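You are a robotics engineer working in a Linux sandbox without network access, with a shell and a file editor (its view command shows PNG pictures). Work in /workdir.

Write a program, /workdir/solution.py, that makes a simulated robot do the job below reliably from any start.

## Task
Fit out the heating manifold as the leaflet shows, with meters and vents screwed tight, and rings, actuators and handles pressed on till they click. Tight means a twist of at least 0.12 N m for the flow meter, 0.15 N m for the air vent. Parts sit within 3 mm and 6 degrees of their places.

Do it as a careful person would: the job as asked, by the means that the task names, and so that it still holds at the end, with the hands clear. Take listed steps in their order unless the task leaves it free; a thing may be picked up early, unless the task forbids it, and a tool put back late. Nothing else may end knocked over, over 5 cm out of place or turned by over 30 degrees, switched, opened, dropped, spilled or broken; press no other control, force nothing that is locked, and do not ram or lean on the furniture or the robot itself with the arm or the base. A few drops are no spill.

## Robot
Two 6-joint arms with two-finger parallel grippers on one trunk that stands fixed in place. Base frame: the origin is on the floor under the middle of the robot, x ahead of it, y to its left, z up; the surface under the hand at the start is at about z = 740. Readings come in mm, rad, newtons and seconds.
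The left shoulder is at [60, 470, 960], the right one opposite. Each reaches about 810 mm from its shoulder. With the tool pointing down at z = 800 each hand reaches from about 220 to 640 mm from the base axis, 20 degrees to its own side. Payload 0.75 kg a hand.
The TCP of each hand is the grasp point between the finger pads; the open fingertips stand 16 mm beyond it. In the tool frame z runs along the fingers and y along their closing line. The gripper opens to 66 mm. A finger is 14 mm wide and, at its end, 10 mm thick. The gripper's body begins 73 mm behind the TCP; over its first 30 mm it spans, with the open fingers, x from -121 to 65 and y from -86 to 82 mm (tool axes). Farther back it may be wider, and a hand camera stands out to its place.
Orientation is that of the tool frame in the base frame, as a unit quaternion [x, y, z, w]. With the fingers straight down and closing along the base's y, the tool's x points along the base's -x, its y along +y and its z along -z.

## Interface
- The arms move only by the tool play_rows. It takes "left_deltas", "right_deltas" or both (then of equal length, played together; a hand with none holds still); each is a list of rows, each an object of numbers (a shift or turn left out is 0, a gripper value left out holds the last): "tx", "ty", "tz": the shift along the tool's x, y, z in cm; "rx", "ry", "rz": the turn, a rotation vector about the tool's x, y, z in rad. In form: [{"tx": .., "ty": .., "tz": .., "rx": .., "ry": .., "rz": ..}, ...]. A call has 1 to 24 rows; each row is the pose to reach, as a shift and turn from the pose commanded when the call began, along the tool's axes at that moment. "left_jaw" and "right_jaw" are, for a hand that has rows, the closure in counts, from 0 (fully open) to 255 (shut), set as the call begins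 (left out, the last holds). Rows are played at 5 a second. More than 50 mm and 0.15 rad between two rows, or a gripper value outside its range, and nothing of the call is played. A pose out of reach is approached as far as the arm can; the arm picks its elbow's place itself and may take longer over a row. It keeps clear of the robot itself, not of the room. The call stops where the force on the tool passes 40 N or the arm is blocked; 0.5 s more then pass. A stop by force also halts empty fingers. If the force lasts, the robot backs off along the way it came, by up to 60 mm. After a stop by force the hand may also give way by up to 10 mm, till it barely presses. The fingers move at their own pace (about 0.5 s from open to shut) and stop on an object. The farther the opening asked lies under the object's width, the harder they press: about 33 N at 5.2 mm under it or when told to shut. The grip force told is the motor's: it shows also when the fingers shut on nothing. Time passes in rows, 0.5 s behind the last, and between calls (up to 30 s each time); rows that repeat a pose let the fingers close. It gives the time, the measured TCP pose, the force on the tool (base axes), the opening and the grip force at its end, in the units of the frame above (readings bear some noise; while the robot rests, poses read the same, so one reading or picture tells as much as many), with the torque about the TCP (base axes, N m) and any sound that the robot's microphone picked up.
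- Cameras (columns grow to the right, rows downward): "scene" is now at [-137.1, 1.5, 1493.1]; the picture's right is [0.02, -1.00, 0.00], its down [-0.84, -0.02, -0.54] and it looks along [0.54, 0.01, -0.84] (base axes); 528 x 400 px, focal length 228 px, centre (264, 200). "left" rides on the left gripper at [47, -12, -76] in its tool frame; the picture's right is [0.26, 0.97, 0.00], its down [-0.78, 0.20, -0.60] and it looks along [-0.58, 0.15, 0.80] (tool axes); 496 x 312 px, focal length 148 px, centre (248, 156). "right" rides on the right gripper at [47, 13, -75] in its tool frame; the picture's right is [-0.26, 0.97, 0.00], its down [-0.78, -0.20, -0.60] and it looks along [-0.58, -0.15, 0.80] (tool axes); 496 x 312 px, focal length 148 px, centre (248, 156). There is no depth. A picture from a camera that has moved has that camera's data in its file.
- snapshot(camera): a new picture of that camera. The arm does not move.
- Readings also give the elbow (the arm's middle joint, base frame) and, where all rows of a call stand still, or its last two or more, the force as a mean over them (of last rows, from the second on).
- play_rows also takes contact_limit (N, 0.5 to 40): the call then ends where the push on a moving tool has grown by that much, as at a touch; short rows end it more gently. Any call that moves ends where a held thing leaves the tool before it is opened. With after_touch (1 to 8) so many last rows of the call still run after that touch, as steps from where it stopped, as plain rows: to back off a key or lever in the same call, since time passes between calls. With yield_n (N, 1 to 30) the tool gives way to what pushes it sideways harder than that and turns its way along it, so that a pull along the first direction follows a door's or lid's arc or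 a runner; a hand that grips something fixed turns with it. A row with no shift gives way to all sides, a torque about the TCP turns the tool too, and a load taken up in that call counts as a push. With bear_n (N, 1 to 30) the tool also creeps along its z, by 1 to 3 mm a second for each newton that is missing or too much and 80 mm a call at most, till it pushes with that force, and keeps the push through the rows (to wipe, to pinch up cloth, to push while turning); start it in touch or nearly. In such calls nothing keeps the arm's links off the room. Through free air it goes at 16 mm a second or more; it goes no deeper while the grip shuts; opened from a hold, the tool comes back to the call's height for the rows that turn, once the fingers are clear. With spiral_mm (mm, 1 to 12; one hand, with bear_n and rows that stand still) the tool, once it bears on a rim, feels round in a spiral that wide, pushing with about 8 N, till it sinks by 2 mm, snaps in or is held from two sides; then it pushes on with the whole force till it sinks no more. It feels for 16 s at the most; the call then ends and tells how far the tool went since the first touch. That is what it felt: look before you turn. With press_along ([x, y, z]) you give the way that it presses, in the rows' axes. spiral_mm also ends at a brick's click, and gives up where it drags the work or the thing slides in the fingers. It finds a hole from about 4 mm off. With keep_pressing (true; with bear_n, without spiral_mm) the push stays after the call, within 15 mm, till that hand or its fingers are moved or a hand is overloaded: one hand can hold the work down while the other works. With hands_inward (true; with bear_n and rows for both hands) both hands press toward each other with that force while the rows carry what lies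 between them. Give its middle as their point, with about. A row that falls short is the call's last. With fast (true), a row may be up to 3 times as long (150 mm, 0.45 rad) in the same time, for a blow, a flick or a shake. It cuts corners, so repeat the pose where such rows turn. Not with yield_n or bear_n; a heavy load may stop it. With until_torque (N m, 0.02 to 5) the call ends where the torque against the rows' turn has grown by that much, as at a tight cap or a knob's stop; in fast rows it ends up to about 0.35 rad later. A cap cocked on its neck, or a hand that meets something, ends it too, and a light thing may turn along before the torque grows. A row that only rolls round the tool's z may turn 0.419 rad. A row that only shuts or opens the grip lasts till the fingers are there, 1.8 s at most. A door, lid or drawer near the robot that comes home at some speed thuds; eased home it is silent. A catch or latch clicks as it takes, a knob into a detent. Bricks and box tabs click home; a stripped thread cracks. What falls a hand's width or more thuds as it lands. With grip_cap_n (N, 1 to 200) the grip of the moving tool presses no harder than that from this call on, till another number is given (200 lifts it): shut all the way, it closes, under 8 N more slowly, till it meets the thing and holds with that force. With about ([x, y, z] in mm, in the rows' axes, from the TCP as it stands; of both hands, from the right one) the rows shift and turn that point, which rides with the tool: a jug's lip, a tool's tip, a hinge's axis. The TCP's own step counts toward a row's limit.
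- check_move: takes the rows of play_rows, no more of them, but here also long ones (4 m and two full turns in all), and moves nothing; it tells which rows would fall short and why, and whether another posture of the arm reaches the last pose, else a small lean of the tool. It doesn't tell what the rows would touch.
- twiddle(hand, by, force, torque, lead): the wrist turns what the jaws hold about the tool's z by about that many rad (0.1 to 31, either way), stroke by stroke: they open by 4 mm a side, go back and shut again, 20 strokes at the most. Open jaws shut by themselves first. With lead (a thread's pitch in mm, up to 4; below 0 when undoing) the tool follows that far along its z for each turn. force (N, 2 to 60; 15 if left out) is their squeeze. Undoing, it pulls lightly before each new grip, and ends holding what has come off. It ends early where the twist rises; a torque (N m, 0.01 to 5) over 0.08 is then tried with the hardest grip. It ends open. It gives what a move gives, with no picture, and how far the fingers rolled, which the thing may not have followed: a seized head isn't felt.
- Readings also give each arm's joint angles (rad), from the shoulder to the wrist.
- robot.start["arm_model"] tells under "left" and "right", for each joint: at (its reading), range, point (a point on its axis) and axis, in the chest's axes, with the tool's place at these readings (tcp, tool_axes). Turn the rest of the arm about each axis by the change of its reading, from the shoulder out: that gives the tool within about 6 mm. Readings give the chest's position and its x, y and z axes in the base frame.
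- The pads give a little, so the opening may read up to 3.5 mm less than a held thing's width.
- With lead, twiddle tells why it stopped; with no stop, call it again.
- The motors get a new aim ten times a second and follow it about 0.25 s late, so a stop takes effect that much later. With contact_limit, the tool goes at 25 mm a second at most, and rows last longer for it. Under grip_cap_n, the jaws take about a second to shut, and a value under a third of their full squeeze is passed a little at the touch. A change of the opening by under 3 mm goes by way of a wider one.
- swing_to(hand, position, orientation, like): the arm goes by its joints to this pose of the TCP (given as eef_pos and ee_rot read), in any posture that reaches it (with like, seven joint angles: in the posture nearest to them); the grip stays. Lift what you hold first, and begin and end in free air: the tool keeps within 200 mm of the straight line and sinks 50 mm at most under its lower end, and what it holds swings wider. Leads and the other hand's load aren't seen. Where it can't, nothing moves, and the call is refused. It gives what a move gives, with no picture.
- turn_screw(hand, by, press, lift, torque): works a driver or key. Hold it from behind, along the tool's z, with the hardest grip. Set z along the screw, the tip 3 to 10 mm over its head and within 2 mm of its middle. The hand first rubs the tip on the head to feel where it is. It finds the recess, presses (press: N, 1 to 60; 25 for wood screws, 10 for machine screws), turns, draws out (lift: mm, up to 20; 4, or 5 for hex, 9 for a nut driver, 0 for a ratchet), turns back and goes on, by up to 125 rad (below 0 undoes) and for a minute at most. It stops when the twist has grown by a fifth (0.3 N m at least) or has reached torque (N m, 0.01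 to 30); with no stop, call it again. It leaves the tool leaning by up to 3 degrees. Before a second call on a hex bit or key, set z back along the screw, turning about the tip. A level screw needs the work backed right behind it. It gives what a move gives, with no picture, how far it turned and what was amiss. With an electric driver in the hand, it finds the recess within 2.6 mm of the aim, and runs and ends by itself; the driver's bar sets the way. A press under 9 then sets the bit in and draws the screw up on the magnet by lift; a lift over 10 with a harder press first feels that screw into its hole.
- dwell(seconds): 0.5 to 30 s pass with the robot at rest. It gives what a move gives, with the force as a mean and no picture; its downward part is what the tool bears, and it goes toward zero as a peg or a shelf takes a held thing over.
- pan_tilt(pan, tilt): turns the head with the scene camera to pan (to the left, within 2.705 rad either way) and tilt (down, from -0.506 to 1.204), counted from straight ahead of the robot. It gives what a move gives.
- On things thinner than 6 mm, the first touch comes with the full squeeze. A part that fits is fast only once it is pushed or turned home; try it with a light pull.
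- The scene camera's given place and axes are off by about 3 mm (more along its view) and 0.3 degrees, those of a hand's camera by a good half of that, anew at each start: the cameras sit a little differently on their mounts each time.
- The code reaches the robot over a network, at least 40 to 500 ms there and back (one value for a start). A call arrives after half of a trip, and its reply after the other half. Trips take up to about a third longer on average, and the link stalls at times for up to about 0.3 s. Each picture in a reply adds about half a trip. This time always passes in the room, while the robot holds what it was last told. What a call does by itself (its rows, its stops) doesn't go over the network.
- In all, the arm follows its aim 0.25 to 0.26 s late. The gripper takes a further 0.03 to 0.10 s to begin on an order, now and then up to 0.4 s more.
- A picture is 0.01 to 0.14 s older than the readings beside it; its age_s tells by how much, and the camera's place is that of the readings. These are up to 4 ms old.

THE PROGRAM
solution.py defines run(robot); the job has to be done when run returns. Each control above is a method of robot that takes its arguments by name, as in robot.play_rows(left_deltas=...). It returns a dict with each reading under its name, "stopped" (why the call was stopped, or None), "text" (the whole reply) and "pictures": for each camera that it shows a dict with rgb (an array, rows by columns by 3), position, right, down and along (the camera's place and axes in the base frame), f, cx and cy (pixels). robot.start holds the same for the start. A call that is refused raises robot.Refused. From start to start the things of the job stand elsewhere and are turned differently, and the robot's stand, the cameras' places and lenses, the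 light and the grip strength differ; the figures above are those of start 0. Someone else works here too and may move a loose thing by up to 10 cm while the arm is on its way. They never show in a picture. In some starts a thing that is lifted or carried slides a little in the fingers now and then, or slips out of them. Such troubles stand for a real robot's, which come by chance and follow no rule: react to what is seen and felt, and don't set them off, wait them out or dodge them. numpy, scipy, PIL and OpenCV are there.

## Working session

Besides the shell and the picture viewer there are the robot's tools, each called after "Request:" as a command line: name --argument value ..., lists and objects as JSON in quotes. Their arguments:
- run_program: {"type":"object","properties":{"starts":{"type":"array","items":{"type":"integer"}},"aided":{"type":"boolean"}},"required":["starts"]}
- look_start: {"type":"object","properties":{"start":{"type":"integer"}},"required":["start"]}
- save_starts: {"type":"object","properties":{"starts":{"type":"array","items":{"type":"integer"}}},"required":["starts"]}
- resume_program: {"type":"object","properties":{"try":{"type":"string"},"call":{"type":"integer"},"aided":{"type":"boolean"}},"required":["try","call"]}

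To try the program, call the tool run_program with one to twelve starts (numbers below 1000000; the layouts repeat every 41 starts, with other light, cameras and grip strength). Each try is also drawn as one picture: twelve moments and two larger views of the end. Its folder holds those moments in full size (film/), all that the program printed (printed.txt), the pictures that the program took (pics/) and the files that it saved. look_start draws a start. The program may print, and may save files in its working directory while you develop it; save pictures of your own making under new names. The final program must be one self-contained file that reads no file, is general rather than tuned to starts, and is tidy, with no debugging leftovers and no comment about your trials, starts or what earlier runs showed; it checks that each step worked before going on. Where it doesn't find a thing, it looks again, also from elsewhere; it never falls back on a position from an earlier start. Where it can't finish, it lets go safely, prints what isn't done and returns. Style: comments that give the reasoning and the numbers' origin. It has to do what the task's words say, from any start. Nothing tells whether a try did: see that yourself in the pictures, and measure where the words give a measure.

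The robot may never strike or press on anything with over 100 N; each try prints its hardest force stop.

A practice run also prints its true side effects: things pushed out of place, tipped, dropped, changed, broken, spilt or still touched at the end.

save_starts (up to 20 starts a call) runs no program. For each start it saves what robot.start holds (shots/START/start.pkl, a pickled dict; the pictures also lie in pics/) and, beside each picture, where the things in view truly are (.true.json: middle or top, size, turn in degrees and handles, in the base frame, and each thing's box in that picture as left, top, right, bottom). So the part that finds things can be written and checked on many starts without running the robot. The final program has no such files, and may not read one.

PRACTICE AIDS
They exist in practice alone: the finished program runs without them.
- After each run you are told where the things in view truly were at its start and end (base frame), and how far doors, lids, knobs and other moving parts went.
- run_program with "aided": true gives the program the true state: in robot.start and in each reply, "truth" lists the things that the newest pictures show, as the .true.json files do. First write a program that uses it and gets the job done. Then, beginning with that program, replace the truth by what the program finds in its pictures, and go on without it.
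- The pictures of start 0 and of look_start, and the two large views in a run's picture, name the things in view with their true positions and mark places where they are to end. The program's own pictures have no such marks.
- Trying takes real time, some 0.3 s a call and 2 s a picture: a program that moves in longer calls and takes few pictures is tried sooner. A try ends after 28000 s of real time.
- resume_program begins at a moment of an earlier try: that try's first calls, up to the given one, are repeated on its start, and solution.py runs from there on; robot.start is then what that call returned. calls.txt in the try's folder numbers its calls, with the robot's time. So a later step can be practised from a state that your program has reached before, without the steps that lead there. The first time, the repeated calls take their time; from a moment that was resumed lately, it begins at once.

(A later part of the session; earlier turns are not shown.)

```bash
cd /workdir; cat src/f_scene.py
```

```text
from e_net import *  # DEV

# ---------------------------------------------------------------- what is where

def misfit(difference, weight):
    """Squared length of a difference, in spreads."""
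    return difference @ weight @ difference


def loosened(weight, spread):
    return np.linalg.inv(np.linalg.inv(weight) + spread ** 2 * np.eye(3))


def robust_mean(values, weights, start):
    """The weighted mean of vectors near start, and its weight; those some spreads off count little."""
    mean = start
    for _ in range(4):
        shares = [weight / (1 + misfit(value - mean, weight) / 8) for value, weight in zip(values, weights)]
        mean = np.linalg.solve(sum(shares), sum(share @ value for share, value in zip(shares, values)))
    return mean, sum(shares)


class Thing(Sighting):
    """Something that has been sighted, with its pose from all its sightings."""

    def __init__(self, sighting, scene):
        super().__init__(sighting.mark, sighting.middle, sighting.axis, sighting.wing)
        self.kind = KINDS[self.mark] if self.mark < PORT else None
        self.scene, self.sightings, self.belief = scene, [], 0.0
        self.add(sighting)

    def add(self, sighting):
        self.sightings = sorted(self.sightings, key=lambda s: -np.trace(s.weight))[:11] + [sighting]
        # True things mostly get log odds over 3 from the finder, look-alikes under 1.
        self.belief = min(self.belief + np.clip(sighting.evidence / 3, 0, 1), 4.0)
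        self.middle, self.weight = robust_mean([s.middle for s in self.sightings], [s.weight for s in self.sightings], self.middle)
        self.fuse_axes()
        if self.kind:
            self.rest()
        elif self.mark == CORNER:
            covariance = np.linalg.inv(self.weight)
            self.middle = self.middle + covariance[2] * (TABLE_Z - self.middle[2]) / covariance[2, 2]

    def fuse_axes(self):
        """One picture may show a part end for end, so this starts from the axis that most agree with."""
        def agreeing(axis, other):
            return -axis if self.kind is RING and axis @ other < 0 else axis

        def support(candidate):
            return sum(np.trace(s.axis_weight) ** 0.5 * np.exp(-(angle(agreeing(s.axis, candidate.axis), candidate.axis) / 0.35) ** 2)
                       for s in self.sightings)

        best = max(self.sightings, key=support)
        axis, self.axis_weight = robust_mean([agreeing(s.axis, best.axis) for s in self.sightings],
                                             [s.axis_weight for s in self.sightings], best.axis)
        self.axis = agreeing(unit(axis), EZ)
        if is_winged(self.mark):
            self.wing = np.linalg.eigh(sum(np.trace(s.weight) * np.outer(s.wing, s.wing) for s in self.sightings))[1][:, 2]

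    def rest(self):
        """Sharpens the pose by what holds the part up: a picture tells height less well than the flat table does."""
        tilt = angle(self.axis, EZ) / DEG
        floors, level = self.scene.floors_at(self.middle, self.kind.radius + 2)
        # Only these tilts are stable on level ground; in a sleeve or at an edge others are, too.
        nearest = min([0, 180] + list(self.kind.rests), key=lambda rest: abs(rest - tilt))
        if abs(nearest - tilt) < (12 if level else 4):
            self.axis = unit(self.axis * [1, 1, 0] + 1e-9 * EX) * np.sin(nearest * DEG) + EZ * np.cos(nearest * DEG)
        if is_winged(self.mark) and abs(self.wing[2]) < 0.12:
            self.wing = unit(self.wing * [1, 1, 0])
        covariance = np.linalg.inv(self.weight)
        gap = min((floor + self.kind.lowest(self.pose[:3, :3]) - self.middle[2] for floor in floors), key=abs)
        variance = covariance[2, 2] + (0.5 if level else 1.0) ** 2
        if abs(gap) < 1.5 + 2.5 * variance ** 0.5:
            self.middle = self.middle + covariance[2] * gap / variance
            self.weight = self.weight + np.outer(EZ, EZ) / (variance - covariance[2, 2])

    def doubt(self, spread=2.0, axis_spread=0.1):
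        """Boils the sightings down to one loose one, so that the next pictures decide."""
        self.sightings = [Sighting(self.mark, self.middle, self.axis, self.wing, spread, axis_spread)]
        self.weight = self.sightings[0].weight


class Fixture:
    """The manifold or the board: a known pattern of marks, standing on the table at some x, y and yaw."""

    def __init__(self):
        self.state, self.weight = None, None
        self.agreeing = 0      # marks that the last picture showed in their places
        self.missed = 0        # marks looked for in vain since it was last seen well

    @property
    def pose(self):
        return pose([*self.state[:2], TABLE_Z], turn(self.state[2] * EZ))

    def find(self, things, marks, least):
        """Tries every yaw with every thing as every mark of its class; keeps the pose that explains the most."""
        pairs = [(thing, local[:3, 3]) for thing in things for mark, local in marks
                 if thing.mark == mark and abs(thing.middle[2] - TABLE_Z - local[2, 3]) < 10]
        if len(pairs) < least:
            return False
        seen, local = np.array([t.middle[:2] for t, _ in pairs]), np.array([local for _, local in pairs])
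        worth = np.array([min(thing.belief, 3) for thing, _ in pairs])
        best = (0,)
        for yaw in np.arange(0, 360, 1.5) * DEG:
            origins = seen - (local @ turn(yaw * EZ).T)[:, :2]
            distances = norm(origins[:, None] - origins)
            scores = np.exp(-(distances / 5) ** 2) @ worth
            if scores.max() > best[0]:
                best = scores.max(), [*origins[scores.argmax()], yaw], distances[scores.argmax()] < 7
        if np.sum(best[2]) < least:
            return False
        self.state, self.weight, self.missed = np.array(best[1]), np.diag([0.01, 0.01, 100.0]), 0
        self.update([pair for pair, agrees in zip(pairs, best[2]) if agrees])
        return True

    def update(self, pairs):
        """Takes in (sighting, where that lies in the fixture's frame) pairs; returns how many agree."""
        before, weight, agreeing = self.state, self.weight, 0
        for _ in range(5):
            weight, pull, agreeing = self.weight.copy(), self.weight @ (before - self.state), 0
            for sighting, local in pairs:
                lever = self.pose[:3, :3] @ local
                miss = sighting.middle - self.pose[:3, 3] - lever
                slope = np.column_stack([EX, EY, np.cross(EZ, lever)])
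                off = misfit(miss, sighting.weight)
                share = slope.T @ sighting.weight / (1 + off / 6)
                weight, pull, agreeing = weight + share @ slope, pull + share @ miss, agreeing + (off < 20)
            self.state = self.state + np.linalg.solve(weight, pull)
        self.weight = weight
        return agreeing

    def doubt(self, spread):
        """It may have shifted by this much, and turned by as much at 150 mm from its middle."""
        self.weight = np.linalg.inv(np.linalg.inv(self.weight) + np.diag([spread, spread, spread / 150]) ** 2)


class Scene:
    """Keeps track of the manifold, the board, the loose parts and whatever else is in the way."""

    def __init__(self):
        self.eyes, self.seats = Eyes(), leaflet_steps()
        self.manifold, self.board = Fixture(), Fixture()
        self.things = []
        self.table_edge = 0.0      # x of the table's near edge
        self.located = False       # whether the manifold and the board have been found

    @property
    def lost(self):
        """Whether a few pictures in a row have failed to show the manifold or the board where it was."""
        return max(self.manifold.missed, self.board.missed) > 24

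    def parts(self, kind=None):
        """The loose parts, the surest first."""
        return sorted((t for t in self.things if t.kind and kind in (None, t.kind)), key=lambda t: -t.belief)

    def forget(self, thing):
        self.things = [t for t in self.things if t is not thing]

    def expect(self, kind, placed):
        """Notes a part that has just been set down."""
        self.things.append(Thing(Sighting(kind.index, placed[:3, 3], placed[:3, 2], placed[:3, 1], 2.0, 0.1), self))
        self.things[-1].belief = 2.5

    def missing(self, kind):
        """How many more parts of a kind are needed than are known to lie about."""
        return sum(seat.kind is kind and not seat.filled for seat in self.seats) - sum(t.belief > 1.2 for t in self.parts(kind))

    def seat_pose(self, seat):
        return self.manifold.pose @ seat.local

    def seat_around(self, thing):
        """The open seat that a loose part has got into or onto, if any."""
        for seat in self.seats:
            x, y, out = apply(inverse(self.seat_pose(seat)), [thing.middle])[0]
            if seat.kind is thing.kind and not seat.filled and np.hypot(x, y) < 12 and -6 < out < seat.mouth + 5:
                return seat
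        return None

    def floors_at(self, point, radius):
        """The heights on which a part at this point may rest, and whether the ground there is level and bare."""
        if not self.located:
            return (TABLE_Z, TABLE_Z + BOARD_HEIGHT), False
        local = apply(inverse(self.board.pose), [point])[0]
        outside = np.max(np.abs(local[:2]) - BOARD_HALF)
        floors = [TABLE_Z] * int(outside > -radius) + [TABLE_Z + BOARD_HEIGHT] * int(outside < 4)
        by_sleeve = any(np.hypot(local[0] - x, local[1] - y) < r + radius for x, y, r, _ in SLEEVES)
        return floors, len(floors) == 1 and not by_sleeve

    def in_work_area(self, points):
        """The kit's own stretch of the table: from 75 mm past the manifold to 230 mm past the board."""
        return ((apply(inverse(self.manifold.pose), points)[..., 0] < 205)
                & np.all(apply(inverse(self.board.pose), points)[..., :2] < [330, 400], -1))

    def plausible(self, sighting):
        """Whether a sighting can be what it is taken for, rather than a print on the leaflet or a fitted part."""
        height = sighting.middle[2] - TABLE_Z
        if not -25 < height < (35 if sighting.mark == CORNER else 215):
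            return False
        if not self.located:
            return True
        local = apply(inverse(self.manifold.pose), [sighting.middle])[0]
        if sighting.mark >= PORT:
            return sighting.mark != CORNER or (-760 < local[0] < 160 and local[1] > 90)
        on_manifold = abs(local[0] + 40) < 185 and abs(local[1]) < 80
        if any(seat.filled and norm(local - seat.middle) < (22 if seat.kind.index == sighting.mark else 12) for seat in self.seats):
            return False
        # A bare port looks much like a ring or a cap.
        if (any(norm(local - mark + 4 * EZ) < 9 for _, mark in MANIFOLD_MARKS)
                and not any(seat.kind.index == sighting.mark and norm(local - seat.middle) < 15 for seat in self.seats)):
            return False
        return self.in_work_area([sighting.middle])[0] and (height < 75 or on_manifold)

    def manifold_marks(self):
        """The marks that are not covered, and the fitted parts that show well, as (class, pose in the manifold's frame)."""
        filled = [seat for seat in self.seats if seat.filled]
        marks = [(mark, pose(local, swing(EZ, EX) if mark in (INLET, PLUG) else np.eye(3))) for mark, local in MANIFOLD_MARKS
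                 if all(norm((local - seat.middle)[:2]) > 10 for seat in filled)]
        return marks + [(seat.kind.index, seat.local) for seat in filled if seat.done and seat.kind not in (RING, INSERT)]

    def observe(self, view, search=True):
        """Takes in a picture. Without search, only the manifold is looked at."""
        if self.located:
            self.follow(view, self.manifold, self.manifold_marks())
            if search:
                self.follow(view, self.board, BOARD_MARKS)
        if not search:
            return
        expected = [t for t in self.things if view.shows(t.middle, 420) and (t.kind or t.mark >= PACK or not self.located)]
        proposed = [p for p in self.eyes.propose(view) if not PORT <= p.mark <= SLEEVE or not self.located]
        for guess in proposed:
            if PORT <= guess.mark <= PACK:
                guess.axis = -EY if guess.mark in (INLET, PLUG) else EZ
        guesses = [s for s in self.eyes.refine(view, proposed + expected, 1) if s.seen > 0.1]
        sightings = []
        for s in sorted(self.eyes.refine(view, guesses, 2), key=lambda s: s.blur):
            ray = unit(s.middle - view.eye)
            held = view.load and (norm(s.middle - (view.tool @ view.load.pose)[:3, 3]) < 35 or view.hides(s.middle))
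            if s.seen > 0.5 and self.plausible(s) and not held:
                twin = next((o for o in sightings if o.mark == s.mark and norm(np.cross(o.middle - s.middle, ray)) < 9), s)
                twin.evidence = max(twin.evidence, s.evidence)
                sightings += [s] * (twin is s)
        unseen = list(expected)
        for s in sightings:
            offs = [misfit(s.middle - t.middle, np.linalg.inv(np.linalg.inv(s.weight) + np.linalg.inv(t.weight) + 2 * np.eye(3)))
                    if t.mark == s.mark else np.inf for t in self.things]
            if offs and min(offs) < 20:
                thing = self.things[np.argmin(offs)]
                thing.add(s)
                # The refiner alone takes too much for what it is told to expect, so the finder has to agree where it looks.
                if s.evidence > -1.5 or angle(thing.middle - view.eye, -EZ) > Eyes.CONE - 4 * DEG:
                    unseen = [t for t in unseen if t is not thing]
            elif s.evidence > 0.7:
                self.things.append(Thing(s, self))
        for thing in unseen:
            if not view.hides(thing.middle):
                # A close look from above counts most; from afar, other parts may be in the way.
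                thing.belief -= np.interp(norm((thing.middle - view.eye) * [1.6, 1.6, 1]), [220, 480], [1.6, 0.25])
        self.tidy()

    def follow(self, view, fixture, marks):
        """Corrects a fixture's pose by those of its marks that the picture shows."""
        marks = [(mark, local, fixture.pose @ local) for mark, local in marks]
        marks = [m for m in marks if view.shows(m[2][:3, 3], 330) and not view.hides(m[2][:3, 3])]
        sightings = self.eyes.refine(view, [Sighting(mark, t[:3, 3], t[:3, 2], t[:3, 1]) for mark, _, t in marks])
        fixture.doubt(0.3)
        fixture.agreeing = fixture.update([(s, m[1][:3, 3]) for s, m in zip(sightings, marks) if s.seen > 0.6])
        fixture.missed = 0 if fixture.agreeing >= max(2, 0.4 * len(marks)) else fixture.missed + len(marks)

    def tidy(self):
        """Drops what is no longer believed in, and the less certain of two parts in one place."""
        def clash(thing, surer):
            if thing.kind and surer.kind:
                return surer.kind.contains(apply(inverse(surer.pose), [thing.middle]), 3)[0]
            return thing.mark == surer.mark and norm(thing.middle - surer.middle) < (10 if thing.mark < PACK else 30)

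        kept = []
        for thing in sorted(self.things, key=lambda t: -t.belief):
            if thing.belief > 0.2 and not any(norm(thing.middle - t.middle) < 45 and clash(thing, t) for t in kept):
                kept.append(thing)
        self.things = kept

    def locate(self):
        """Finds the manifold and the board among the marks sighted so far."""
        self.located = self.manifold.find(self.things, self.manifold_marks(), 6) and self.board.find(self.things, BOARD_MARKS, 4)
        if self.located:
            self.things = [t for t in self.things if not PORT <= t.mark <= SLEEVE and self.plausible(t)]
            for thing in self.parts():
                thing.rest()
        return self.located

    def leaflets(self):
        """The poses of the standing leaflets, each at a foot corner."""
        corners = [t for t in self.things if t.mark == CORNER and t.belief > 0.8]
        sure, poses = [t for t in corners if t.belief > 1.5 and abs(t.axis[1]) > 0.8], []
        for corner in sure:
            # A corner tells the foot's direction to some degrees only; the other corner, 420 mm on, tells it well.
            feet = [t.middle - corner.middle for t in corners]
            foot = next((foot for foot in feet if abs(norm(foot) - 420) < 25 and foot @ corner.axis > 370),
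                        corner.axis + np.sign(corner.axis[1]) * EY)
            along = unit(foot * [1, 1, 0])
            back = np.cross(EZ, along) * np.sign(np.cross(EZ, along)[0])
            poses.append(pose([*corner.middle[:2], TABLE_Z], np.column_stack([along, back, EZ])))
        if not any(self.in_work_area([corner.middle])[0] for corner in sure):
            # The kit's own was not made out: take it to stand right behind the manifold and the board.
            poses += [self.manifold.pose @ pose([x, 150, 0]) for x in (-470, -180)]
        return poses

    def solids(self, without=(), bare=None):
        """Everything that the hands must keep clear of, less some things and what the part on the seat bare will cover."""
        stand = [block((0, 195), (-900, 900), (0, 840)), block((0, TRUNK_FRONT), (-250, 250), (0, 1600))]
        if not self.located:
            # Nothing is known: anything may stand as high as the manifold, bare or fitted, and a leaflet behind it.
            return np.concatenate([stand, [block((0, 900), (-900, 900), (0, TABLE_Z + 135 + 40 * self.seats[0].filled))],
                                   apply(pose([540, 900, TABLE_Z], turn(-np.pi / 2 * EZ)), LEAFLET_SOLIDS * [4.3, 1, 1])])
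        manifold, board = self.manifold.pose, self.board.pose
        groups = [stand, apply(manifold, MANIFOLD_SOLIDS), apply(board, BOARD_SOLIDS),
                  # The neighbouring jobs on both sides.
                  apply(manifold, [block((205, 900), (-300, 500), (0, 130))]),
                  apply(board, [block((-300, 500), (400, 900), (0, 30)), block((225, 500), (400, 900), (0, 280))])]
        groups += [apply(self.seat_pose(seat), seat.kind.solids) for seat in self.seats if seat.filled]
        groups += [apply(leaflet, LEAFLET_SOLIDS) for leaflet in self.leaflets()]
        for thing in self.things:
            if thing.kind and thing not in without:
                groups.append(apply(thing.pose, thing.kind.solids))
            elif thing.mark == PACK and thing.belief > 1.5:
                groups.append([post(43, 0, TABLE_Z + 20, thing.middle[:2])])
        solids = np.concatenate(groups)
        if bare is None:
            return solids
        cover = np.abs(apply(bare.local, bare.kind.points) - bare.middle).max(0)[:2] + 1
        return solids[np.any(np.abs(apply(inverse(manifold), solids) - bare.middle)[..., :2] > cover, (1, 2))]
```

```bash
cd /workdir; cat src/g_plan.py
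```

```text
from f_scene import *  # DEV

# ---------------------------------------------------------------- room for the hand

def box_points(low, high, step):
    """Points on the faces of a box."""
    axes = [np.linspace(a, b, int(np.ceil((b - a) / step)) + 1) for a, b in zip(low, high)]
    grid = np.stack(np.meshgrid(*axes), -1).reshape(-1, 3)
    return grid[((grid == low) | (grid == high)).any(1)]


# The gripper in the tool frame. Fingers: shut, but thickened by the least play of 3.5 mm a side.
# Body: the rail, the hand's camera, the housing on the other side, and the wrist.
FINGERS = np.array([[x, side * y, z] for z in (16, 11, 5, -2, -10, -19, -29, -40, -51, -62, -73) for side in (-1, 1)
                    for x in finger_half_width(z) * np.linspace(-1, 1, 3 if z > -5 else 5)
                    for y in (0.01, 3.5 + finger_thickness(z))], np.float32)
BODY = np.vstack([box_points(np.array(low), np.array(high), 24) for low, high in (
    ((-20, -84, -80), (20, 84, PALM)), ((35, -22, -73), (58, 22, -72)), ((64, -22, -90), (65, 22, -83)),
    ((-121, -24, -97), (-38, 24, -96)), ((-121, -24, -135), (-120, 24, -116)),
    ((-38, -35, -225), (32, 35, -90)))]).astype(np.float32)
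BODY = BODY[np.unique(np.round(BODY / 12), axis=0, return_index=True)[1]]


def finger_points(tools, widths):
    """The fingers at these poses, set for parts of these widths."""
    tools = tools.astype(np.float32)
    spread = (np.asarray(widths)[..., None] / 2 * tools[..., :3, 1]).astype(np.float32)
    return apply(tools, FINGERS) + np.sign(FINGERS[:, 1:2]) * spread[..., None, :]


class Heights:
    """A plan of how high things stand, 1 mm a cell, widened by several margins."""

    CORNER, SHAPE = np.array([100, -850]), (780, 1600)
    MARGINS = (1.5, 3.5, 5.5, 8.5, 16.5)
    PLAY = (3.5, 4.5, 5.5, 7.0)      # how far beside a part each finger opens, for each of the first four
    TRAVEL_FLOOR = TABLE_Z + 98      # over a flow meter on the board, in case one has been moved

    def __init__(self, solids):
        plan = np.full(self.SHAPE, 10 * TABLE_Z, np.uint16)      # in tenths of a millimetre
        for solid in sorted(solids, key=lambda s: s[:, 2].max()):
            outline = cv2.convexHull(np.round(16 * (solid[:, :2] - self.CORNER)[:, ::-1]).astype(np.int32))
            cv2.fillConvexPoly(plan, outline, round(10 * solid[:, 2].max()), shift=4)
        self.plans = [cv2.dilate(plan, np.ones((3, 3)))]
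        for step in np.diff(self.MARGINS).astype(int):
            disc = norm(pixel_grid((-step, -step), (2 * step + 1,) * 2)) < step + 0.4
            self.plans.append(cv2.dilate(self.plans[-1], disc.astype(np.uint8)))

    def cells(self, points):
        rows, columns = (np.clip(points[..., k] + np.float32(0.5 - self.CORNER[k]), 0, self.SHAPE[k] - 1).astype(np.int32) for k in (0, 1))
        return rows * self.SHAPE[1] + columns

    def gap(self, points, level):
        """How far a set of points (last but one axis) stays above everything."""
        return (points[..., 2] - np.float32(0.1) * self.plans[level].take(self.cells(points))).min(-1)

    def room(self, tools, widths, eased=0):
        """For each pose the number of margins (0 to 4) by which the fingers pass; 0 if the body doesn't.

        The more the limits are eased (0 to 2), the closer the hand may come to things.
        """
        room = np.zeros(len(tools), int)
        left = np.flatnonzero(self.gap(apply(tools.astype(np.float32), BODY), 3 - eased) > 6 - 2.7 * eased)
        fingers = finger_points(tools[left], np.broadcast_to(widths, len(tools))[left])
        for level in range(4):
            free = self.gap(fingers, level) > (1.2, -1.5, -2.5)[eased]
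            left, fingers = left[free], fingers[free]
            room[left] += 1
        return room

    def free_to_travel(self, tools, arm):
        """Whether the hand and its load keep well clear of everything at these poses."""
        points = [finger_points(tools, arm.opening), apply(tools, BODY)]
        if arm.load:
            points.append(apply(tools @ arm.load.pose, arm.load.kind.points))
        points = np.concatenate(points, -2)
        points[..., 0] = np.maximum(points[..., 0], TRUNK_FRONT + 20)      # the robot keeps clear of its trunk by itself
        return (self.gap(points, 4) > 14) & (points[..., 2].min(-1) > self.TRAVEL_FLOOR)

    def spots(self, radius, table_edge):
        """Places on the table or the board with level ground within a radius, and how far that reaches."""
        plan = self.plans[0][::4, ::4]
        level = (cv2.morphologyEx(plan, cv2.MORPH_GRADIENT, np.ones((2, 2))) == 0) & (plan < 10 * (TABLE_Z + BOARD_HEIGHT + 1))
        level[:max(0, int(table_edge + 10 - self.CORNER[0]) // 4)] = False
        reach = 4 * cv2.distanceTransform(level.astype(np.uint8), cv2.DIST_L2, 5)
        cells = np.argwhere(reach > radius)
        return np.column_stack([4 * cells + self.CORNER, plan[tuple(cells.T)] / 10]), reach[tuple(cells.T)]


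# ---------------------------------------------------------------- grasps and plans
#
# Plans are compared by a cost in which 1 is about as bad as leaning the hand by 45 degrees.

# tool: the tool's pose in the part's frame as the fingers come; held: the same once they have shut.
# width: what they shut to; span: what they have to clear when open.
GRASP = np.dtype([("tool", float, (4, 4)), ("held", float, (4, 4)), ("width", float), ("span", float), ("cost", float)])


def square_grasps(kind):
    """The grasps that close squarely across a part's axis; the fingers may come at any angle to it.

    Held at 45 degrees, a lying part is brought upright by leaning the hand over from one side to the other.
    """
    found = []
    x, z = np.meshgrid(np.arange(-27, 27.1), np.arange(0.25, kind.length, 0.5) - kind.length / 2)
    # A handle may be held across its thickness, at the hub or on a wing, or by the wings' ends.
    for across, aside in ((0, 0), (0, -21), (0, 21), (1, 0)) if kind.winged else ((1, 0),):
        # How far the part stands out toward a finger, over the plane in which the finger lies.
        relief = np.zeros_like(x)
        for s in kind.stack:
            half = s[across] * (np.abs(x) < s[1 - across]) if kind.winged else np.sqrt(np.maximum(s[0] ** 2 - x ** 2, 0))
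            relief = np.maximum(relief, half * (z > s[-2]) * (z < s[-1]))
        points, relief = np.column_stack([x[relief > 0], 0 * x[relief > 0], z[relief > 0]]), relief[relief > 0]
        side = pose(np.zeros(3), turn((1 - across) * np.pi / 2 * EZ))
        for slant, hold, depth in itertools.product(range(-144, 145, 8), kind.holds, (0, 4, 8, 11, 14.5)):
            along = turn(slant * DEG * EY) @ -EZ
            tool = tool_pose(aside * EX + (hold - kind.length / 2) * EZ - depth * along, along, EY)
            u, _, w = apply(inverse(tool), points).T
            inside = np.minimum(FINGER_TIP - w, finger_half_width(w) - np.abs(u))
            half = relief[inside > -1.5].max()
            touched = (inside > 0.5) & (w > -10) & (relief > half - 0.15)
            if not touched.any() or w.min() < PALM + 14:
                continue
            # A short line of contact lets the part swivel, and one near the pad's rim may be missed.
            line, margin = np.ptp(points[touched, 2]), inside[touched].max()
            if line >= 5 and margin >= 2.4:
                # Thin stems and wings, a handle's span and a hexagon's corners are poor holds.
                poor = half > 25 or half < 5 or (kind is METER and half > 12)
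                found.append((side @ tool, side @ tool, 2 * half, 2 * half,
                              0.25 * max(0, 6 - margin) + 0.15 * max(0, 9 - line)
                              + 0.01 * abs(hold - kind.holds[0]) + 0.8 * poor + 0.05 * abs(aside)))
    return np.array(found, GRASP)


def awkward_grasps(kind, square):
    """Grasps that only serve to get a hemmed-in part into the open."""
    # With half the usual play, or askew, so that closing swings a slim part into line; a light
    # handle gives way the most.
    found = [(tool, held, width, span - 3.5, cost + 1.5) for tool, held, width, span, cost in square]
    slim = square[square["width"] < 24]
    for tip, swivel in itertools.product((0, -17, 17, -28, 28), (0, -17, 17)) if kind.winged else ((-17, 0), (17, 0)):
        askew = np.hypot(tip, swivel) * DEG
        twist = pose(8 * EZ) @ pose(np.zeros(3), turn([tip * DEG, 0, swivel * DEG])) @ pose(-8 * EZ)
        # The pads meet the part over some 16 mm, which takes that much more opening.
        found += [(tool @ twist, held, width, (span + 16 * np.sin(askew)) / np.cos(askew), cost + 1.5 + 2 * askew)
                  for tool, held, width, span, cost in slim if askew]
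    # End to end along the part's axis; a handle by the height of one wing.
    ends = [([0, y, 3.5], 14) for y in (-17, 17)] if kind.winged else [([0, 0, 0], kind.length)] * (kind.length < 55)
    for (middle, width), azimuth, depth in itertools.product(ends, range(0, 360, 15) if kind.winged else [0], (6, 10, 13.5)):
        along = heading(azimuth * DEG)
        tool = tool_pose(middle - depth * along, along, EZ)
        found.append((tool, tool, width, width, 1.5 + 0.05 * depth))
    return np.array(found, GRASP)


def frames_of(kind, placed):
    """All the poses in which a part would look as it does at this one."""
    frames = placed @ kind.symmetries
    return np.concatenate([frames, frames @ pose(np.zeros(3), turn(np.pi * EY))]) if kind is RING else frames


class Plan:
    """To take a thing, seen as lying in a frame, with an arm by a grasp; cost counts all that follows, too."""

    def __init__(self, cost, thing, arm, grasp, frame):
        self.cost, self.thing, self.arm, self.grasp, self.frame = cost, thing, arm, grasp, frame
        self.seat = None      # where to fit it, or else ...
        self.rest = None      # ... the pose at which to set it down, or else ...
        self.avoid = None     # ... it goes anywhere in the open, maybe away from this point


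class Drag:
    """To press on a thing with shut fingers, from a tool pose, and slide it along the ground by a shift."""

    def __init__(self, cost, thing, arm, start, shift):
        self.cost, self.thing, self.arm, self.start, self.shift = cost, thing, arm, start, shift


class Planner:
    DETOUR = 2.5         # setting a part down and taking it up again
    EASY = 3.2           # up to this, a part is taken as it lies

    def __init__(self, scene, arms):
        self.scene, self.arms = scene, arms
        self.square = {kind: square_grasps(kind) for kind in KINDS}
        self.any_grasp = {kind: np.concatenate([square, awkward_grasps(kind, square)]) for kind, square in self.square.items()}
        self.setbacks = []      # tool poses at which something went wrong

    def rate(self, arms, heights, tools, spans, rise=60 * EZ, eased=0):
        """Each arm's cost of working at these tool poses; inf where the hand can't, or can't leave by the shift rise.

        Plans are made with stricter limits than they are carried out with (eased), as no grip comes out quite as planned.
        """
        costs = np.full((len(arms), len(tools)), np.inf)
        lean, skew = np.arccos(np.clip(-tools[:, 2, 2], -1, 1)), np.abs(tools[:, 2, 1])
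        left = np.flatnonzero((lean < (58 + 5 * eased) * DEG) & (skew < 0.7 + 0.05 * eased))
        for arm, row in zip(arms, costs):
            q = np.stack([arm.joints(tools[left]), arm.joints(shifted(tools[left], rise))])
            # Leave the joints some room for corrections, more so where the elbow or the wrist is nearly straight.
            slack = np.minimum(q - JOINT_LOW, JOINT_HIGH - q).min((0, 2))
            straight = np.minimum(q[..., 2] - 0.42, q[..., 4] - 0.32).min(0)
            strain = np.maximum(0, 1 - straight / 0.42) + 0.15 * np.abs(q[0, :, 3]) + 0.04 * np.abs(q[0, :, 5])
            row[left] = np.where((slack > 0.06 - 0.028 * eased) & (straight > -0.04 * eased), strain, np.inf)
        left = np.flatnonzero(np.isfinite(costs).any(0))
        room = heights.room(tools[left], np.broadcast_to(spans, len(tools))[left], eased)
        costs[:, left] += np.array([np.inf, 2.5, 1.0, 0.3, 0.0])[room] + (lean[left] / (45 * DEG)) ** 2 + 1.5 * skew[left]
        for setback in self.setbacks:
            distance, rotation = apart(tools[left], setback)
            costs[:, left] += 1.2 * np.exp(-(distance / 20) ** 2 - (rotation / 0.6) ** 2)
        return costs

    def options(self, heights, kind, placed, grasps, rise=60 * EZ, eased=0):
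        """For each arm and grasp, the least cost of holding a part at this pose, and the frame that gives it."""
        frames = frames_of(kind, placed)
        table = np.stack([self.rate(self.arms, heights, (batch[:, None] @ grasps["tool"]).reshape(-1, 4, 4),
                                    np.tile(grasps["span"], len(batch)), rise, eased).reshape(len(self.arms), len(batch), -1)
                          for batch in np.split(frames, max(1, len(frames) // 12))], 1).reshape(len(self.arms), len(frames), -1)
        return table.min(1), frames[table.argmin(1)]

    def takings(self, thing, grasps, gone=(), eased=0):
        """The options for taking a thing up, if some other things were gone."""
        seat = self.scene.seat_around(thing)
        return self.options(Heights(self.scene.solids([thing, *gone], seat)), thing.kind, thing.pose, grasps,
                            self.rise_from(seat) if seat else 60 * EZ, eased)

    def fittings(self, seat, gone):
        """For each arm and square grasp, the cost of fitting a part held so, if some things were gone."""
        grasps = self.square[seat.kind]
        return grasps["cost"] + self.options(Heights(self.scene.solids(gone, seat)), seat.kind, self.scene.seat_pose(seat),
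                                             grasps, self.rise_from(seat))[0]

    def rise_from(self, seat):
        """From where a part comes to its seat: along its axis, and from above."""
        return self.scene.seat_pose(seat)[:3, 2] * (seat.mouth + 15) + 25 * EZ

    def resting_places(self, heights, kind, tilts, arm=None, avoid=None):
        """(cost, pose) for setting a part down, maybe by a given arm: where both get at it, and where either does with ease."""
        places = []
        for tilt in tilts:
            upright = tilt in (0, 180)
            spots, reach = heights.spots(12 + (kind.radius if upright else norm(kind.points).max()), self.scene.table_edge)
            # Near the table's edge a part might roll off, and near the manifold it would be in the way.
            costs = np.maximum(60 - reach, 0) / 40 + np.maximum(self.scene.table_edge + 90 - spots[:, 0], 0) / 50
            costs[~self.scene.in_work_area(spots) | (apply(inverse(self.scene.manifold.pose), spots)[:, 0] > -235)] = np.inf
            if arm:
                costs += np.maximum(norm(spots[:, :2] - arm.shoulder[:2]) - 560, 0) / 3
            if avoid is not None:
                costs += np.maximum(230 - norm(spots[:, :2] - avoid[:2]), 0) / 15
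            # An upright hand works best from 330 to 530 mm from its shoulder.
            stretch = [(np.maximum(np.abs(norm(spots[:, :2] - a.shoulder[:2]) - 430) - 100, 0) / 90) ** 2 for a in self.arms]
            for strain in [sum(stretch)] * (6 if upright else 2) + stretch * (2 if upright else 1):
                if not np.isfinite(costs).any():
                    break
                best = np.argmin(costs + strain)
                for azimuth in np.arange(0, 180 if upright else 360, 30) if kind.winged or not upright else (0,):
                    rotation = turn(azimuth * DEG * EZ) @ turn(tilt * DEG * EY)
                    places.append((costs[best] + kind.rests[tilt], pose(spots[best] + kind.lowest(rotation) * EZ, rotation)))
                costs[norm(spots - spots[best]) < 35] = np.inf
        return places

    def fitting(self, thing, seat):
        """The first step of the best way to get a thing onto a seat, or None."""
        kind, grasps = thing.kind, self.square[thing.kind]
        taking, frames = self.takings(thing, grasps)
        if np.isinf(taking).all():
            return None
        heights, holding = Heights(self.scene.solids([thing])), grasps["cost"]
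        fitting = self.fittings(seat, [thing])
        total, rests = taking + fitting, np.full(taking.shape, None)
        places, tables = [], []
        # Resting places are dear to rate, so each batch is only tried if the plan is still poor.
        for batch, good in (([0], self.DETOUR), ([tilt for tilt in kind.rests if tilt], 2 * self.DETOUR + 2)):
            if total.min() < fitting.min() + good + 0.5:
                break
            more = self.resting_places(heights, kind, batch)
            places, tables = places + more, tables + [self.options(heights, kind, rest, grasps)[0] for _, rest in more]
            if not places:
                continue
            onward, table = fitting, np.array(tables)
            for _ in range(3):      # the cost from having it in hand, with up to three more stops
                from_place = (table + onward).min((1, 2)) + [cost for cost, _ in places] + self.DETOUR
                by_place = table + holding + from_place[:, None, None]
                onward = np.minimum(fitting, by_place.min(0))
            better = taking + by_place.min(0) < total
            total, rests = np.where(better, taking + by_place.min(0), total), np.where(better, by_place.argmin(0), rests)
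        best = np.unravel_index(total.argmin(), total.shape)
        if np.isinf(total[best]):
            return None
        plan = Plan(total[best], thing, self.arms[best[0]], grasps[best[1]], frames[best])
        plan.seat, plan.rest = (seat, None) if rests[best] is None else (None, places[rests[best]][1])
        return plan

    def moving(self, thing, avoid=None, eased=0):
        """The best way to take a thing by any grasp at all and put it in the open, or None."""
        grasps = self.any_grasp[thing.kind]
        costs, frames = self.takings(thing, grasps, eased=eased)
        costs = costs + grasps["cost"]
        best = np.unravel_index(costs.argmin(), costs.shape)
        if np.isinf(costs[best]):
            return None
        plan = Plan(costs[best], thing, self.arms[best[0]], grasps[best[1]], frames[best])
        plan.avoid = avoid
        return plan

    def clearing(self, thing, grasps):
        """A plan that moves another part out of the way to a thing, if that makes taking it much easier."""
        def ease(gone):
            return (self.takings(thing, grasps, gone)[0] + grasps["cost"]).min()

        # A leaning hand reaches over parts up to 230 mm away.
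        gone = sorted((t for t in self.scene.parts() if t is not thing and norm(t.middle - thing.middle) < 230),
                      key=lambda t: -norm(t.middle - thing.middle))
        now, freed = ease([]), ease(gone)
        if now < self.EASY or not freed + 1.5 < now:
            return None
        for other in list(gone):
            if ease([t for t in gone if t is not other]) <= min(max(freed + 0.7, self.EASY), now - 1.5):
                gone.remove(other)
        return min(filter(None, (self.moving(other, thing.middle) for other in gone)), key=lambda plan: plan.cost, default=None)

    def dragging(self, thing):
        """The best way to slide a thing that is out of any good grasp's reach to a better place, or None."""
        kind, grasps, shut = thing.kind, self.square[thing.kind], -7      # shut fingers need no play
        heights, points = Heights(self.scene.solids([thing])), apply(thing.pose, np.vstack([kind.points, kind.points / 2]))

        def rate(tools):
            """The fingertips may sink by 4 mm under the thing's top."""
            return np.minimum(*(self.rate(self.arms, heights, shifted(tools, -4 * EZ), shut, eased=e) + 1.5 * e for e in (1, 2)))

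        # The fingertips' lowest corner is set on the thing's top; the nearer to its middle, the less it tips.
        tools = np.array([pointing_down(0 * EZ, yaw * DEG, lean * DEG * heading(azimuth * DEG)) for yaw in range(0, 360, 10)
                          for lean in range(0, 57, 7) for azimuth in range(0, 360, 12 if lean else 360)])
        corners = finger_points(tools, shut)
        lowness = np.exp(corners[..., 2:].min(1, keepdims=True) - corners[..., 2:])
        tools = shifted(tools, -(lowness * corners).sum(1) / lowness.sum(1))
        top = points[points[:, 2] > points[:, 2].max() - 1]
        asides = np.unique(np.round(np.multiply.outer([0, 0.3, 0.5, 0.7], top[::len(top) // 6 + 1] - top.mean(0)).reshape(-1, 3) / 5), axis=0) * 5
        starts = np.concatenate([shifted(tools, top.mean(0) + aside) for aside in asides])
        tipping = np.repeat(0.01 * norm(asides) ** 2, len(tools))
        best = np.argsort(np.concatenate([rate(batch).min(0) for batch in np.split(starts, len(asides))]) + tipping)[:300]
        starts, tipping, drags = starts[best], tipping[best], []
        for way in heading(np.arange(0, 360, 20) * DEG):
            costs = rate(starts)
            for length in range(15, 121, 15):
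                # Under the load the sticking joints fall some 10 mm short.
                end, shift = shifted(thing.pose, length * way), (length + 10) * way
                costs = np.maximum(costs, rate(shifted(starts, shift)))
                if heights.gap(points + length * way, 0) < -3 or end[0, 3] < self.scene.table_edge + 50 or np.isinf(costs).all():
                    break
                ease = min((self.options(heights, kind, end, grasps)[0] + grasps["cost"]).min(), 12)
                k, i = np.unravel_index((costs + tipping).argmin(), costs.shape)
                nearer = norm(thing.middle - self.arms[k].shoulder) - norm(end[:3, 3] - self.arms[k].shoulder)
                if ease < 12 or nearer > 0:
                    drags.append(Drag(3 + (costs[k, i] + tipping[i] + ease) / 2 - nearer / 100, thing, self.arms[k], starts[i], shift))
        return min(drags, key=lambda drag: drag.cost, default=None)

    def blockers(self, seat):
        """The loose parts that have got onto a seat, or else those that hem it in."""
        near = [t for t in self.scene.parts() if norm(t.middle - self.scene.seat_pose(seat)[:3, 3]) < 150]
        now = self.fittings(seat, []).min() if near else 0
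        return ([t for t in near if self.scene.seat_around(t) is seat]
                or [t for t in near if now > self.EASY and self.fittings(seat, [t]).min() + 2 < now])

    def freeing(self, thing, avoid=None):
        """The best way to get a thing that can't be fitted from where it lies into the open, or None."""
        plan = self.clearing(thing, self.square[thing.kind]) or self.moving(thing, avoid)
        if (not plan or plan.cost > 4.5) and thing.middle[2] < TABLE_Z + 60:
            plan = min(filter(None, (plan, self.dragging(thing))), key=lambda plan: plan.cost, default=None)
        return plan or self.clearing(thing, self.any_grasp[thing.kind]) or self.moving(thing, avoid, eased=1)

    def next_step(self, seat):
        """What to do next for a seat, or None."""
        blockers = self.blockers(seat)
        for thing in blockers:
            plan = self.freeing(thing, thing.middle)
            if plan:
                return plan
        if any(self.scene.seat_around(thing) is seat for thing in blockers):
            return None
        things = self.scene.parts(seat.kind)
        plans = [self.fitting(thing, seat) for thing in things]
        # Something seen only once may be a mistake.
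        plan = min(filter(None, plans), key=lambda plan: plan.cost + 2 * max(0, 2 - plan.thing.belief), default=None)
        if plan:
            return self.clearing(plan.thing, self.square[seat.kind]) or plan
        return next(filter(None, map(self.freeing, things)), None)
```

```bash
cd /workdir; sed -n 1,260p src/h_work.py
```

```text
from g_plan import *  # DEV

# ---------------------------------------------------------------- handling a part

class Load:
    """A part between the fingers. They fix its y and keep its axis square to y; it may still slide and swivel."""

    def __init__(self, kind, held, width):
        self.kind, self.width = kind, width
        self.pose = self.gripped = held       # in the tool frame: as known now, and as expected from the grip
        self.spreads = np.array([0.9, 0.9, 0.03])

    def moved(self, change):
        """The gripped pose after a slide along the tool's x and z and a swivel about its y."""
        return pose(self.gripped[:3, 3] + [change[0], 0, change[1]], turn(change[2] * EY) @ self.gripped[:3, :3])

    def observe(self, eyes, view):
        """Corrects the pose by a picture; returns whether that showed the part."""
        slid = [self.pose @ pose(share * self.kind.length * EZ) for share in (-0.25, 0.25)]
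        swivelled = [self.pose @ pose(np.zeros(3), turn(by * EY)) for by in (-0.4, 0.4, np.pi)]
        s = eyes.best_reading(view, self.kind, view.tool @ np.array([self.pose, *slid, *swivelled]))
        if s.seen < 0.5:
            return False
        if self.kind is not RING and s.axis @ (view.tool @ self.gripped)[:3, 2] < -0.5:      # it was taken end for end
            self.gripped = self.gripped @ pose(np.zeros(3), turn(np.pi * EY))
        axes, expected = view.tool[:3, :3], view.tool @ self.gripped
        slides, swivel = axes[:, [0, 2]], np.cross(axes[:, 1], expected[:3, 2])
        axis = -s.axis if self.kind is RING and s.axis @ expected[:3, 2] < 0 else s.axis
        weight = np.zeros((3, 3))
        weight[:2, :2], weight[2, 2] = slides.T @ s.weight @ slides, swivel @ s.axis_weight @ swivel + 1e-3
        seen = np.append(np.linalg.solve(weight[:2, :2], slides.T @ s.weight @ (s.middle - expected[:3, 3])),
                         np.arctan2(axis @ swivel, axis @ expected[:3, 2]))
        if misfit(seen, np.linalg.inv(np.linalg.inv(weight) + np.diag(self.spreads ** 2))) > 20:
            self.spreads = np.array([5.0, 5.0, 0.25])      # it has slid, so the picture knows better
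        self.pose = self.moved(np.linalg.solve(weight + np.diag(self.spreads ** -2), weight @ seen))
        return True


class WayIn:
    """The line along which a held part comes to its seat, turned as in a given frame."""

    def __init__(self, scene, arm, seat, frame):
        self.scene, self.arm, self.seat, self.load = scene, arm, seat, arm.load
        self.local, self.axis = inverse(scene.manifold.pose) @ frame, scene.seat_pose(seat)[:3, 2]
        self.offset = np.zeros(3)

    def goal(self, out):
        """The tool pose at which the part is this far out of its place."""
        return shifted(self.scene.manifold.pose @ self.local, out * self.axis + self.offset) @ inverse(self.load.pose)

    def remaining(self):
        return (self.arm.tool @ self.load.pose - self.scene.seat_pose(self.seat))[:3, 3] @ self.axis

    def resistance(self):
        return self.arm.force @ self.axis


class Stuck(Trouble):
    """A part didn't go in, and is still in the fingers."""


class Hands:
    """The steps that the job is made of. Each checks its outcome and raises Trouble if that is wrong."""

    def __init__(self, robot):
        self.robot, self.scene = robot, Scene()
        self.arms = [Arm(robot, "left"), Arm(robot, "right")]
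        self.planner = Planner(self.scene, self.arms)
        self.parked = set()
        self.last_seen = {}      # for each kind, where a part of it was last in a hand
        self.suspects = []       # points at which something may have gone astray

    # -------- getting there

    def way_up(self, arm, q, heights):
        """Joint readings from q upward, 10 mm apart, and the index of the first from which the hand may travel."""
        poses = shifted(arm.true(q), np.arange(10, 260, 10)[:, None] * EZ)
        ups = arm.joints(poses)
        straight = np.cumprod(arm.reaches(poses) & (ups[:, 2] > 0.4) & (np.abs(ups - np.vstack([q, ups[:-1]])) < 0.3).all(1))
        way = np.vstack([q, ups[straight > 0]])
        # Where the arm is too short to go on straight up, the shoulder lifts it as a whole.
        way = np.vstack([way, way[-1] - np.outer(0.016 * np.arange(1, 31), np.eye(6)[1])])
        free = heights.free_to_travel(arm.true(way), arm)
        return way, int(free.argmax()) if free.any() else len(way) - 1

    def travel(self, arm, goal, descend=True):
        """Goes up, over and (with descend) straight down to a pose; the other arm first makes way."""
        for other in self.arms:
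            if other is not arm:
                self.park(other)
        self.parked.discard(arm)
        self.go_over(arm, goal, descend)

    def go_over(self, arm, goal, descend):
        if not arm.reaches(goal):
            raise Trouble("a pose is out of reach")
        heights = Heights(self.scene.solids())
        (up, i), (down, j) = (self.way_up(arm, q, heights) for q in (arm.q, arm.joints(goal)))
        for extra in range(0, 30, 2):
            rise, fall = up[:i + extra + 1], down[:j + extra + 1]
            over = np.linspace(rise[-1], fall[-1], 40)
            if heights.free_to_travel(arm.true(over), arm).all():
                break
        else:
            raise Trouble("there is no free way")
        distances, rotations = apart(arm.true(over[:-1]), arm.true(over[1:]))
        over = np.linspace(over[0], over[-1], int(max(distances.max() / 32, rotations.max() / 0.1) * 39) + 2)
        # The top is held for a row, so that the lagging arm doesn't cut the corner on its way down.
        fall = fall if descend else fall[j:]
        stopped = arm.follow(np.vstack([rise[2::2], over, *([fall[-1], fall[:-1:2][::-1]] if len(fall) > 1 else [])]))
        self.feel_load(arm)
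        if stopped:
            raise Trouble("the way was stopped: %s" % stopped)

    def park(self, arm):
        """High up in front of its own shoulder, an arm is clear of the other one and of everything on the table."""
        if arm not in self.parked:
            self.go_over(arm, pointing_down([330, arm.shoulder[1] * 1.06, 1060]), True)
            self.parked.add(arm)

    def hover(self, arm, goal):
        """Goes to where the hand's camera has a good view of what lies at the goal, and takes a picture."""
        backed = shifted(goal, -np.outer([70, 45, 20], goal[:3, 2]))
        backed = backed[arm.reaches(backed) & (apply(backed, BODY)[..., 0].min(-1) > TRUNK_FRONT + 10)]
        self.travel(arm, [*backed, goal][0], descend=False)
        return arm.look()

    def look_over(self, point, yaw=0.0, back=0.0, arm=None, search=True):
        """Takes in a picture of a point from above. With yaw 0 the camera looks away from the arm's shoulder."""
        arm = arm or min(self.arms, key=lambda arm: norm(arm.shoulder - point))
        outward = unit((point - arm.shoulder) * [1, 1, 0])
        yaw += np.arctan2(*outward[1::-1])
        # The camera looks 36 degrees past the fingers, so they hang before the point; if that is too far out, nearer in.
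        poses = np.array([pointing_down([*(point - back * heading(yaw) - inward * outward)[:2], max(point[2] + 90, TABLE_Z + 135)],
                                        yaw, lean * outward) for inward in [*range(0, 200, 20), -40, -80] for lean in (0.0, 0.3)])
        poses = poses[arm.reaches(poses) & (Heights(self.scene.solids()).gap(apply(poses, BODY), 4) > -60)]
        if not len(poses):
            return None
        if not arm.load:
            arm.aim_jaws(FULL_OPENING)
        self.travel(arm, poses[0], descend=False)
        view = arm.look()
        self.scene.observe(view, search)
        return view

    def rise(self, arm):
        """Goes straight up till the hand is free to travel; returns why it was stopped, or None."""
        way, top = self.way_up(arm, arm.q, Heights(self.scene.solids()))
        return arm.follow(way[np.r_[1:top:2, top]]) if top else None

    # -------- taking and leaving

    def feel_load(self, arm):
        if arm.load and arm.opening < 3:
            kind, arm.load = arm.load.kind, None
            self.last_seen[kind] = arm.tool[:3, 3] * [1, 1, 0] + TABLE_Z * EZ
            raise Trouble("the %s slipped out" % kind.name)

    def best_tool(self, arm, heights, frames, held, span, rise=60 * EZ):
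        """Of the frames that a part may take, the one that suits the hand best, and the opening to work with."""
        tools = frames @ inverse(held)
        for eased in range(3):
            costs = self.planner.rate([arm], heights, tools, span, rise, eased)[0] + 0.1 * apart(tools, arm.tool)[1]
            best = costs.argmin()
            if np.isfinite(costs[best]):
                room = heights.room(tools[best:best + 1], span, eased)[0]
                return frames[best], min(span + 2 * heights.PLAY[room - 1], FULL_OPENING)
        raise Trouble("there is no room for the hand")

    def sight(self, thing, view):
        """Takes in a picture that has to show the thing."""
        before = thing.sightings[-1]
        self.scene.observe(view)
        if thing.sightings[-1] is before or thing not in self.scene.things:
            thing.belief -= 1
            self.scene.tidy()
            raise Trouble("the %s isn't where it was" % thing.kind.name)

    def pick(self, plan):
        arm, thing, kind = plan.arm, plan.thing, plan.thing.kind
        grasp, held, width, span, _ = plan.grasp
        seat = self.scene.seat_around(thing)
        self.last_seen[kind] = thing.middle

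        def choose(frames):
            if not len(frames):
                raise Trouble("the %s lies otherwise than it seemed" % kind.name)
            return self.best_tool(arm, Heights(self.scene.solids([thing], seat)), frames, inverse(grasp), span,
                                  self.planner.rise_from(seat) if seat else 60 * EZ)

        arm.aim_jaws(FULL_OPENING)
        view = self.hover(arm, plan.frame @ grasp)
        thing.doubt()
        self.sight(thing, view)
        frame, _ = choose(frames_of(kind, thing.pose))
        # A second look from just over the part: it is sharper, and someone may have moved the part meanwhile.
        tips = finger_points(frame @ grasp, width)[:, 2].min()
        self.travel(arm, shifted(frame @ grasp, max(apply(frame, kind.points)[:, 2].max() + 8 - tips, 22) * EZ))
        self.sight(thing, arm.look())
        frames = frames_of(kind, thing.pose)
        frame, opening = choose(frames[apart(frames, frame)[1] < 0.45])
        goal = frame @ grasp
        # Should this fail, the next plan will rather try another way.
        self.planner.setbacks.append(goal)
        arm.aim_jaws(opening)
        arm.settle(shifted(goal, (arm.tool[2, 3] - goal[2, 3]) * EZ), EZ, 1.0)
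        if arm.opening > opening + 2:
            arm.stay()
        stopped = arm.move(goal, 8)
        if not stopped:
            arm.settle(goal, EZ, 1.0)
        if stopped or arm.tool[2, 3] - goal[2, 3] > 3.5:
            raise Trouble("the fingers met something on their way to the %s" % kind.name)
        arm.grip(0)
        # The pads give by up to 3.5 mm, and a hexagon is 3.5 mm narrower over its flats.
        if not -5.5 < arm.opening - width < 2.5:
            closed = arm.opening
            arm.grip(opening)
            thing.belief -= 1.5
            raise Trouble("the fingers closed to %.0f mm on the %s, not to %.0f" % (closed, kind.name, width))
        # Closing squares the part up with the pads; what remains of the hand's miss is a slide and a swivel.
        load, missed = Load(kind, inverse(held), width), inverse(arm.tool) @ goal @ inverse(held)
        slide, swivel = missed[:3, 3] - load.pose[:3, 3], rotvec(missed[:3, :3] @ load.pose[:3, :3].T)[1]
        load.pose = load.gripped = load.moved([slide[0], slide[2], swivel])
        if thing.axis[2] < 0.999 or span != width:
            load.spreads = np.array([1.3, 1.3, 0.07])
        arm.load = load
        self.scene.forget(thing)
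        self.lift(arm, seat)
        self.planner.setbacks.pop()

    def drag(self, plan):
        """The pads grip better than the table does, so a part under a pressing fingertip comes along."""
        arm, thing, planned = plan.arm, plan.thing, plan.thing.middle
        arm.aim_jaws(FULL_OPENING)
        self.travel(arm, shifted(plan.start, 25 * EZ))
        thing.doubt()
        self.sight(thing, arm.look())
        start = shifted(plan.start, thing.middle - planned)
        self.planner.setbacks.append(start)
        arm.grip(0)
        arm.move(shifted(start, 6 * EZ), 6)
        arm.settle(shifted(start, 6 * EZ), EZ, 1.0)
        path = arm.joints(shifted(start, np.r_[np.zeros(5), np.linspace(0, 1, 15)][:, None] * plan.shift + 2 * EZ))
        arm.follow(path, bear_n=3, press_along=(-start[2, :3]).tolist())
        self.rise(arm)
        self.scene.forget(thing)
        self.look_over(thing.middle + plan.shift / 2)

    def lift(self, arm, seat):
        """Takes the load up, first drawing it out of a seat or from under the manifold if it lies there."""
        if seat:
            shifts = [(seat.mouth + 10) * self.scene.seat_pose(seat)[:3, 2]]
        else:
            heights, points = Heights(self.scene.solids()), apply(arm.tool @ arm.load.pose, arm.load.kind.points)
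            shifts = [reach * heading(azimuth) for reach in range(0, 70, 10) for azimuth in np.arange(12) * 30 * DEG]
            shift = next((s for s in shifts if heights.gap(points + s + 45 * EZ, 0) > 0 and self.planner.rate(
                [arm], heights, shifted(arm.tool, s + 15 * EZ)[None], arm.load.width, 45 * EZ, 1) < np.inf), 0 * EZ)
            shifts = [15 * EZ, shift + 15 * EZ] if shift.any() else [24 * EZ]
        stopped = any(arm.move(goal, 8) for goal in [shifted(arm.tool, s) for s in shifts]) or self.rise(arm)
```

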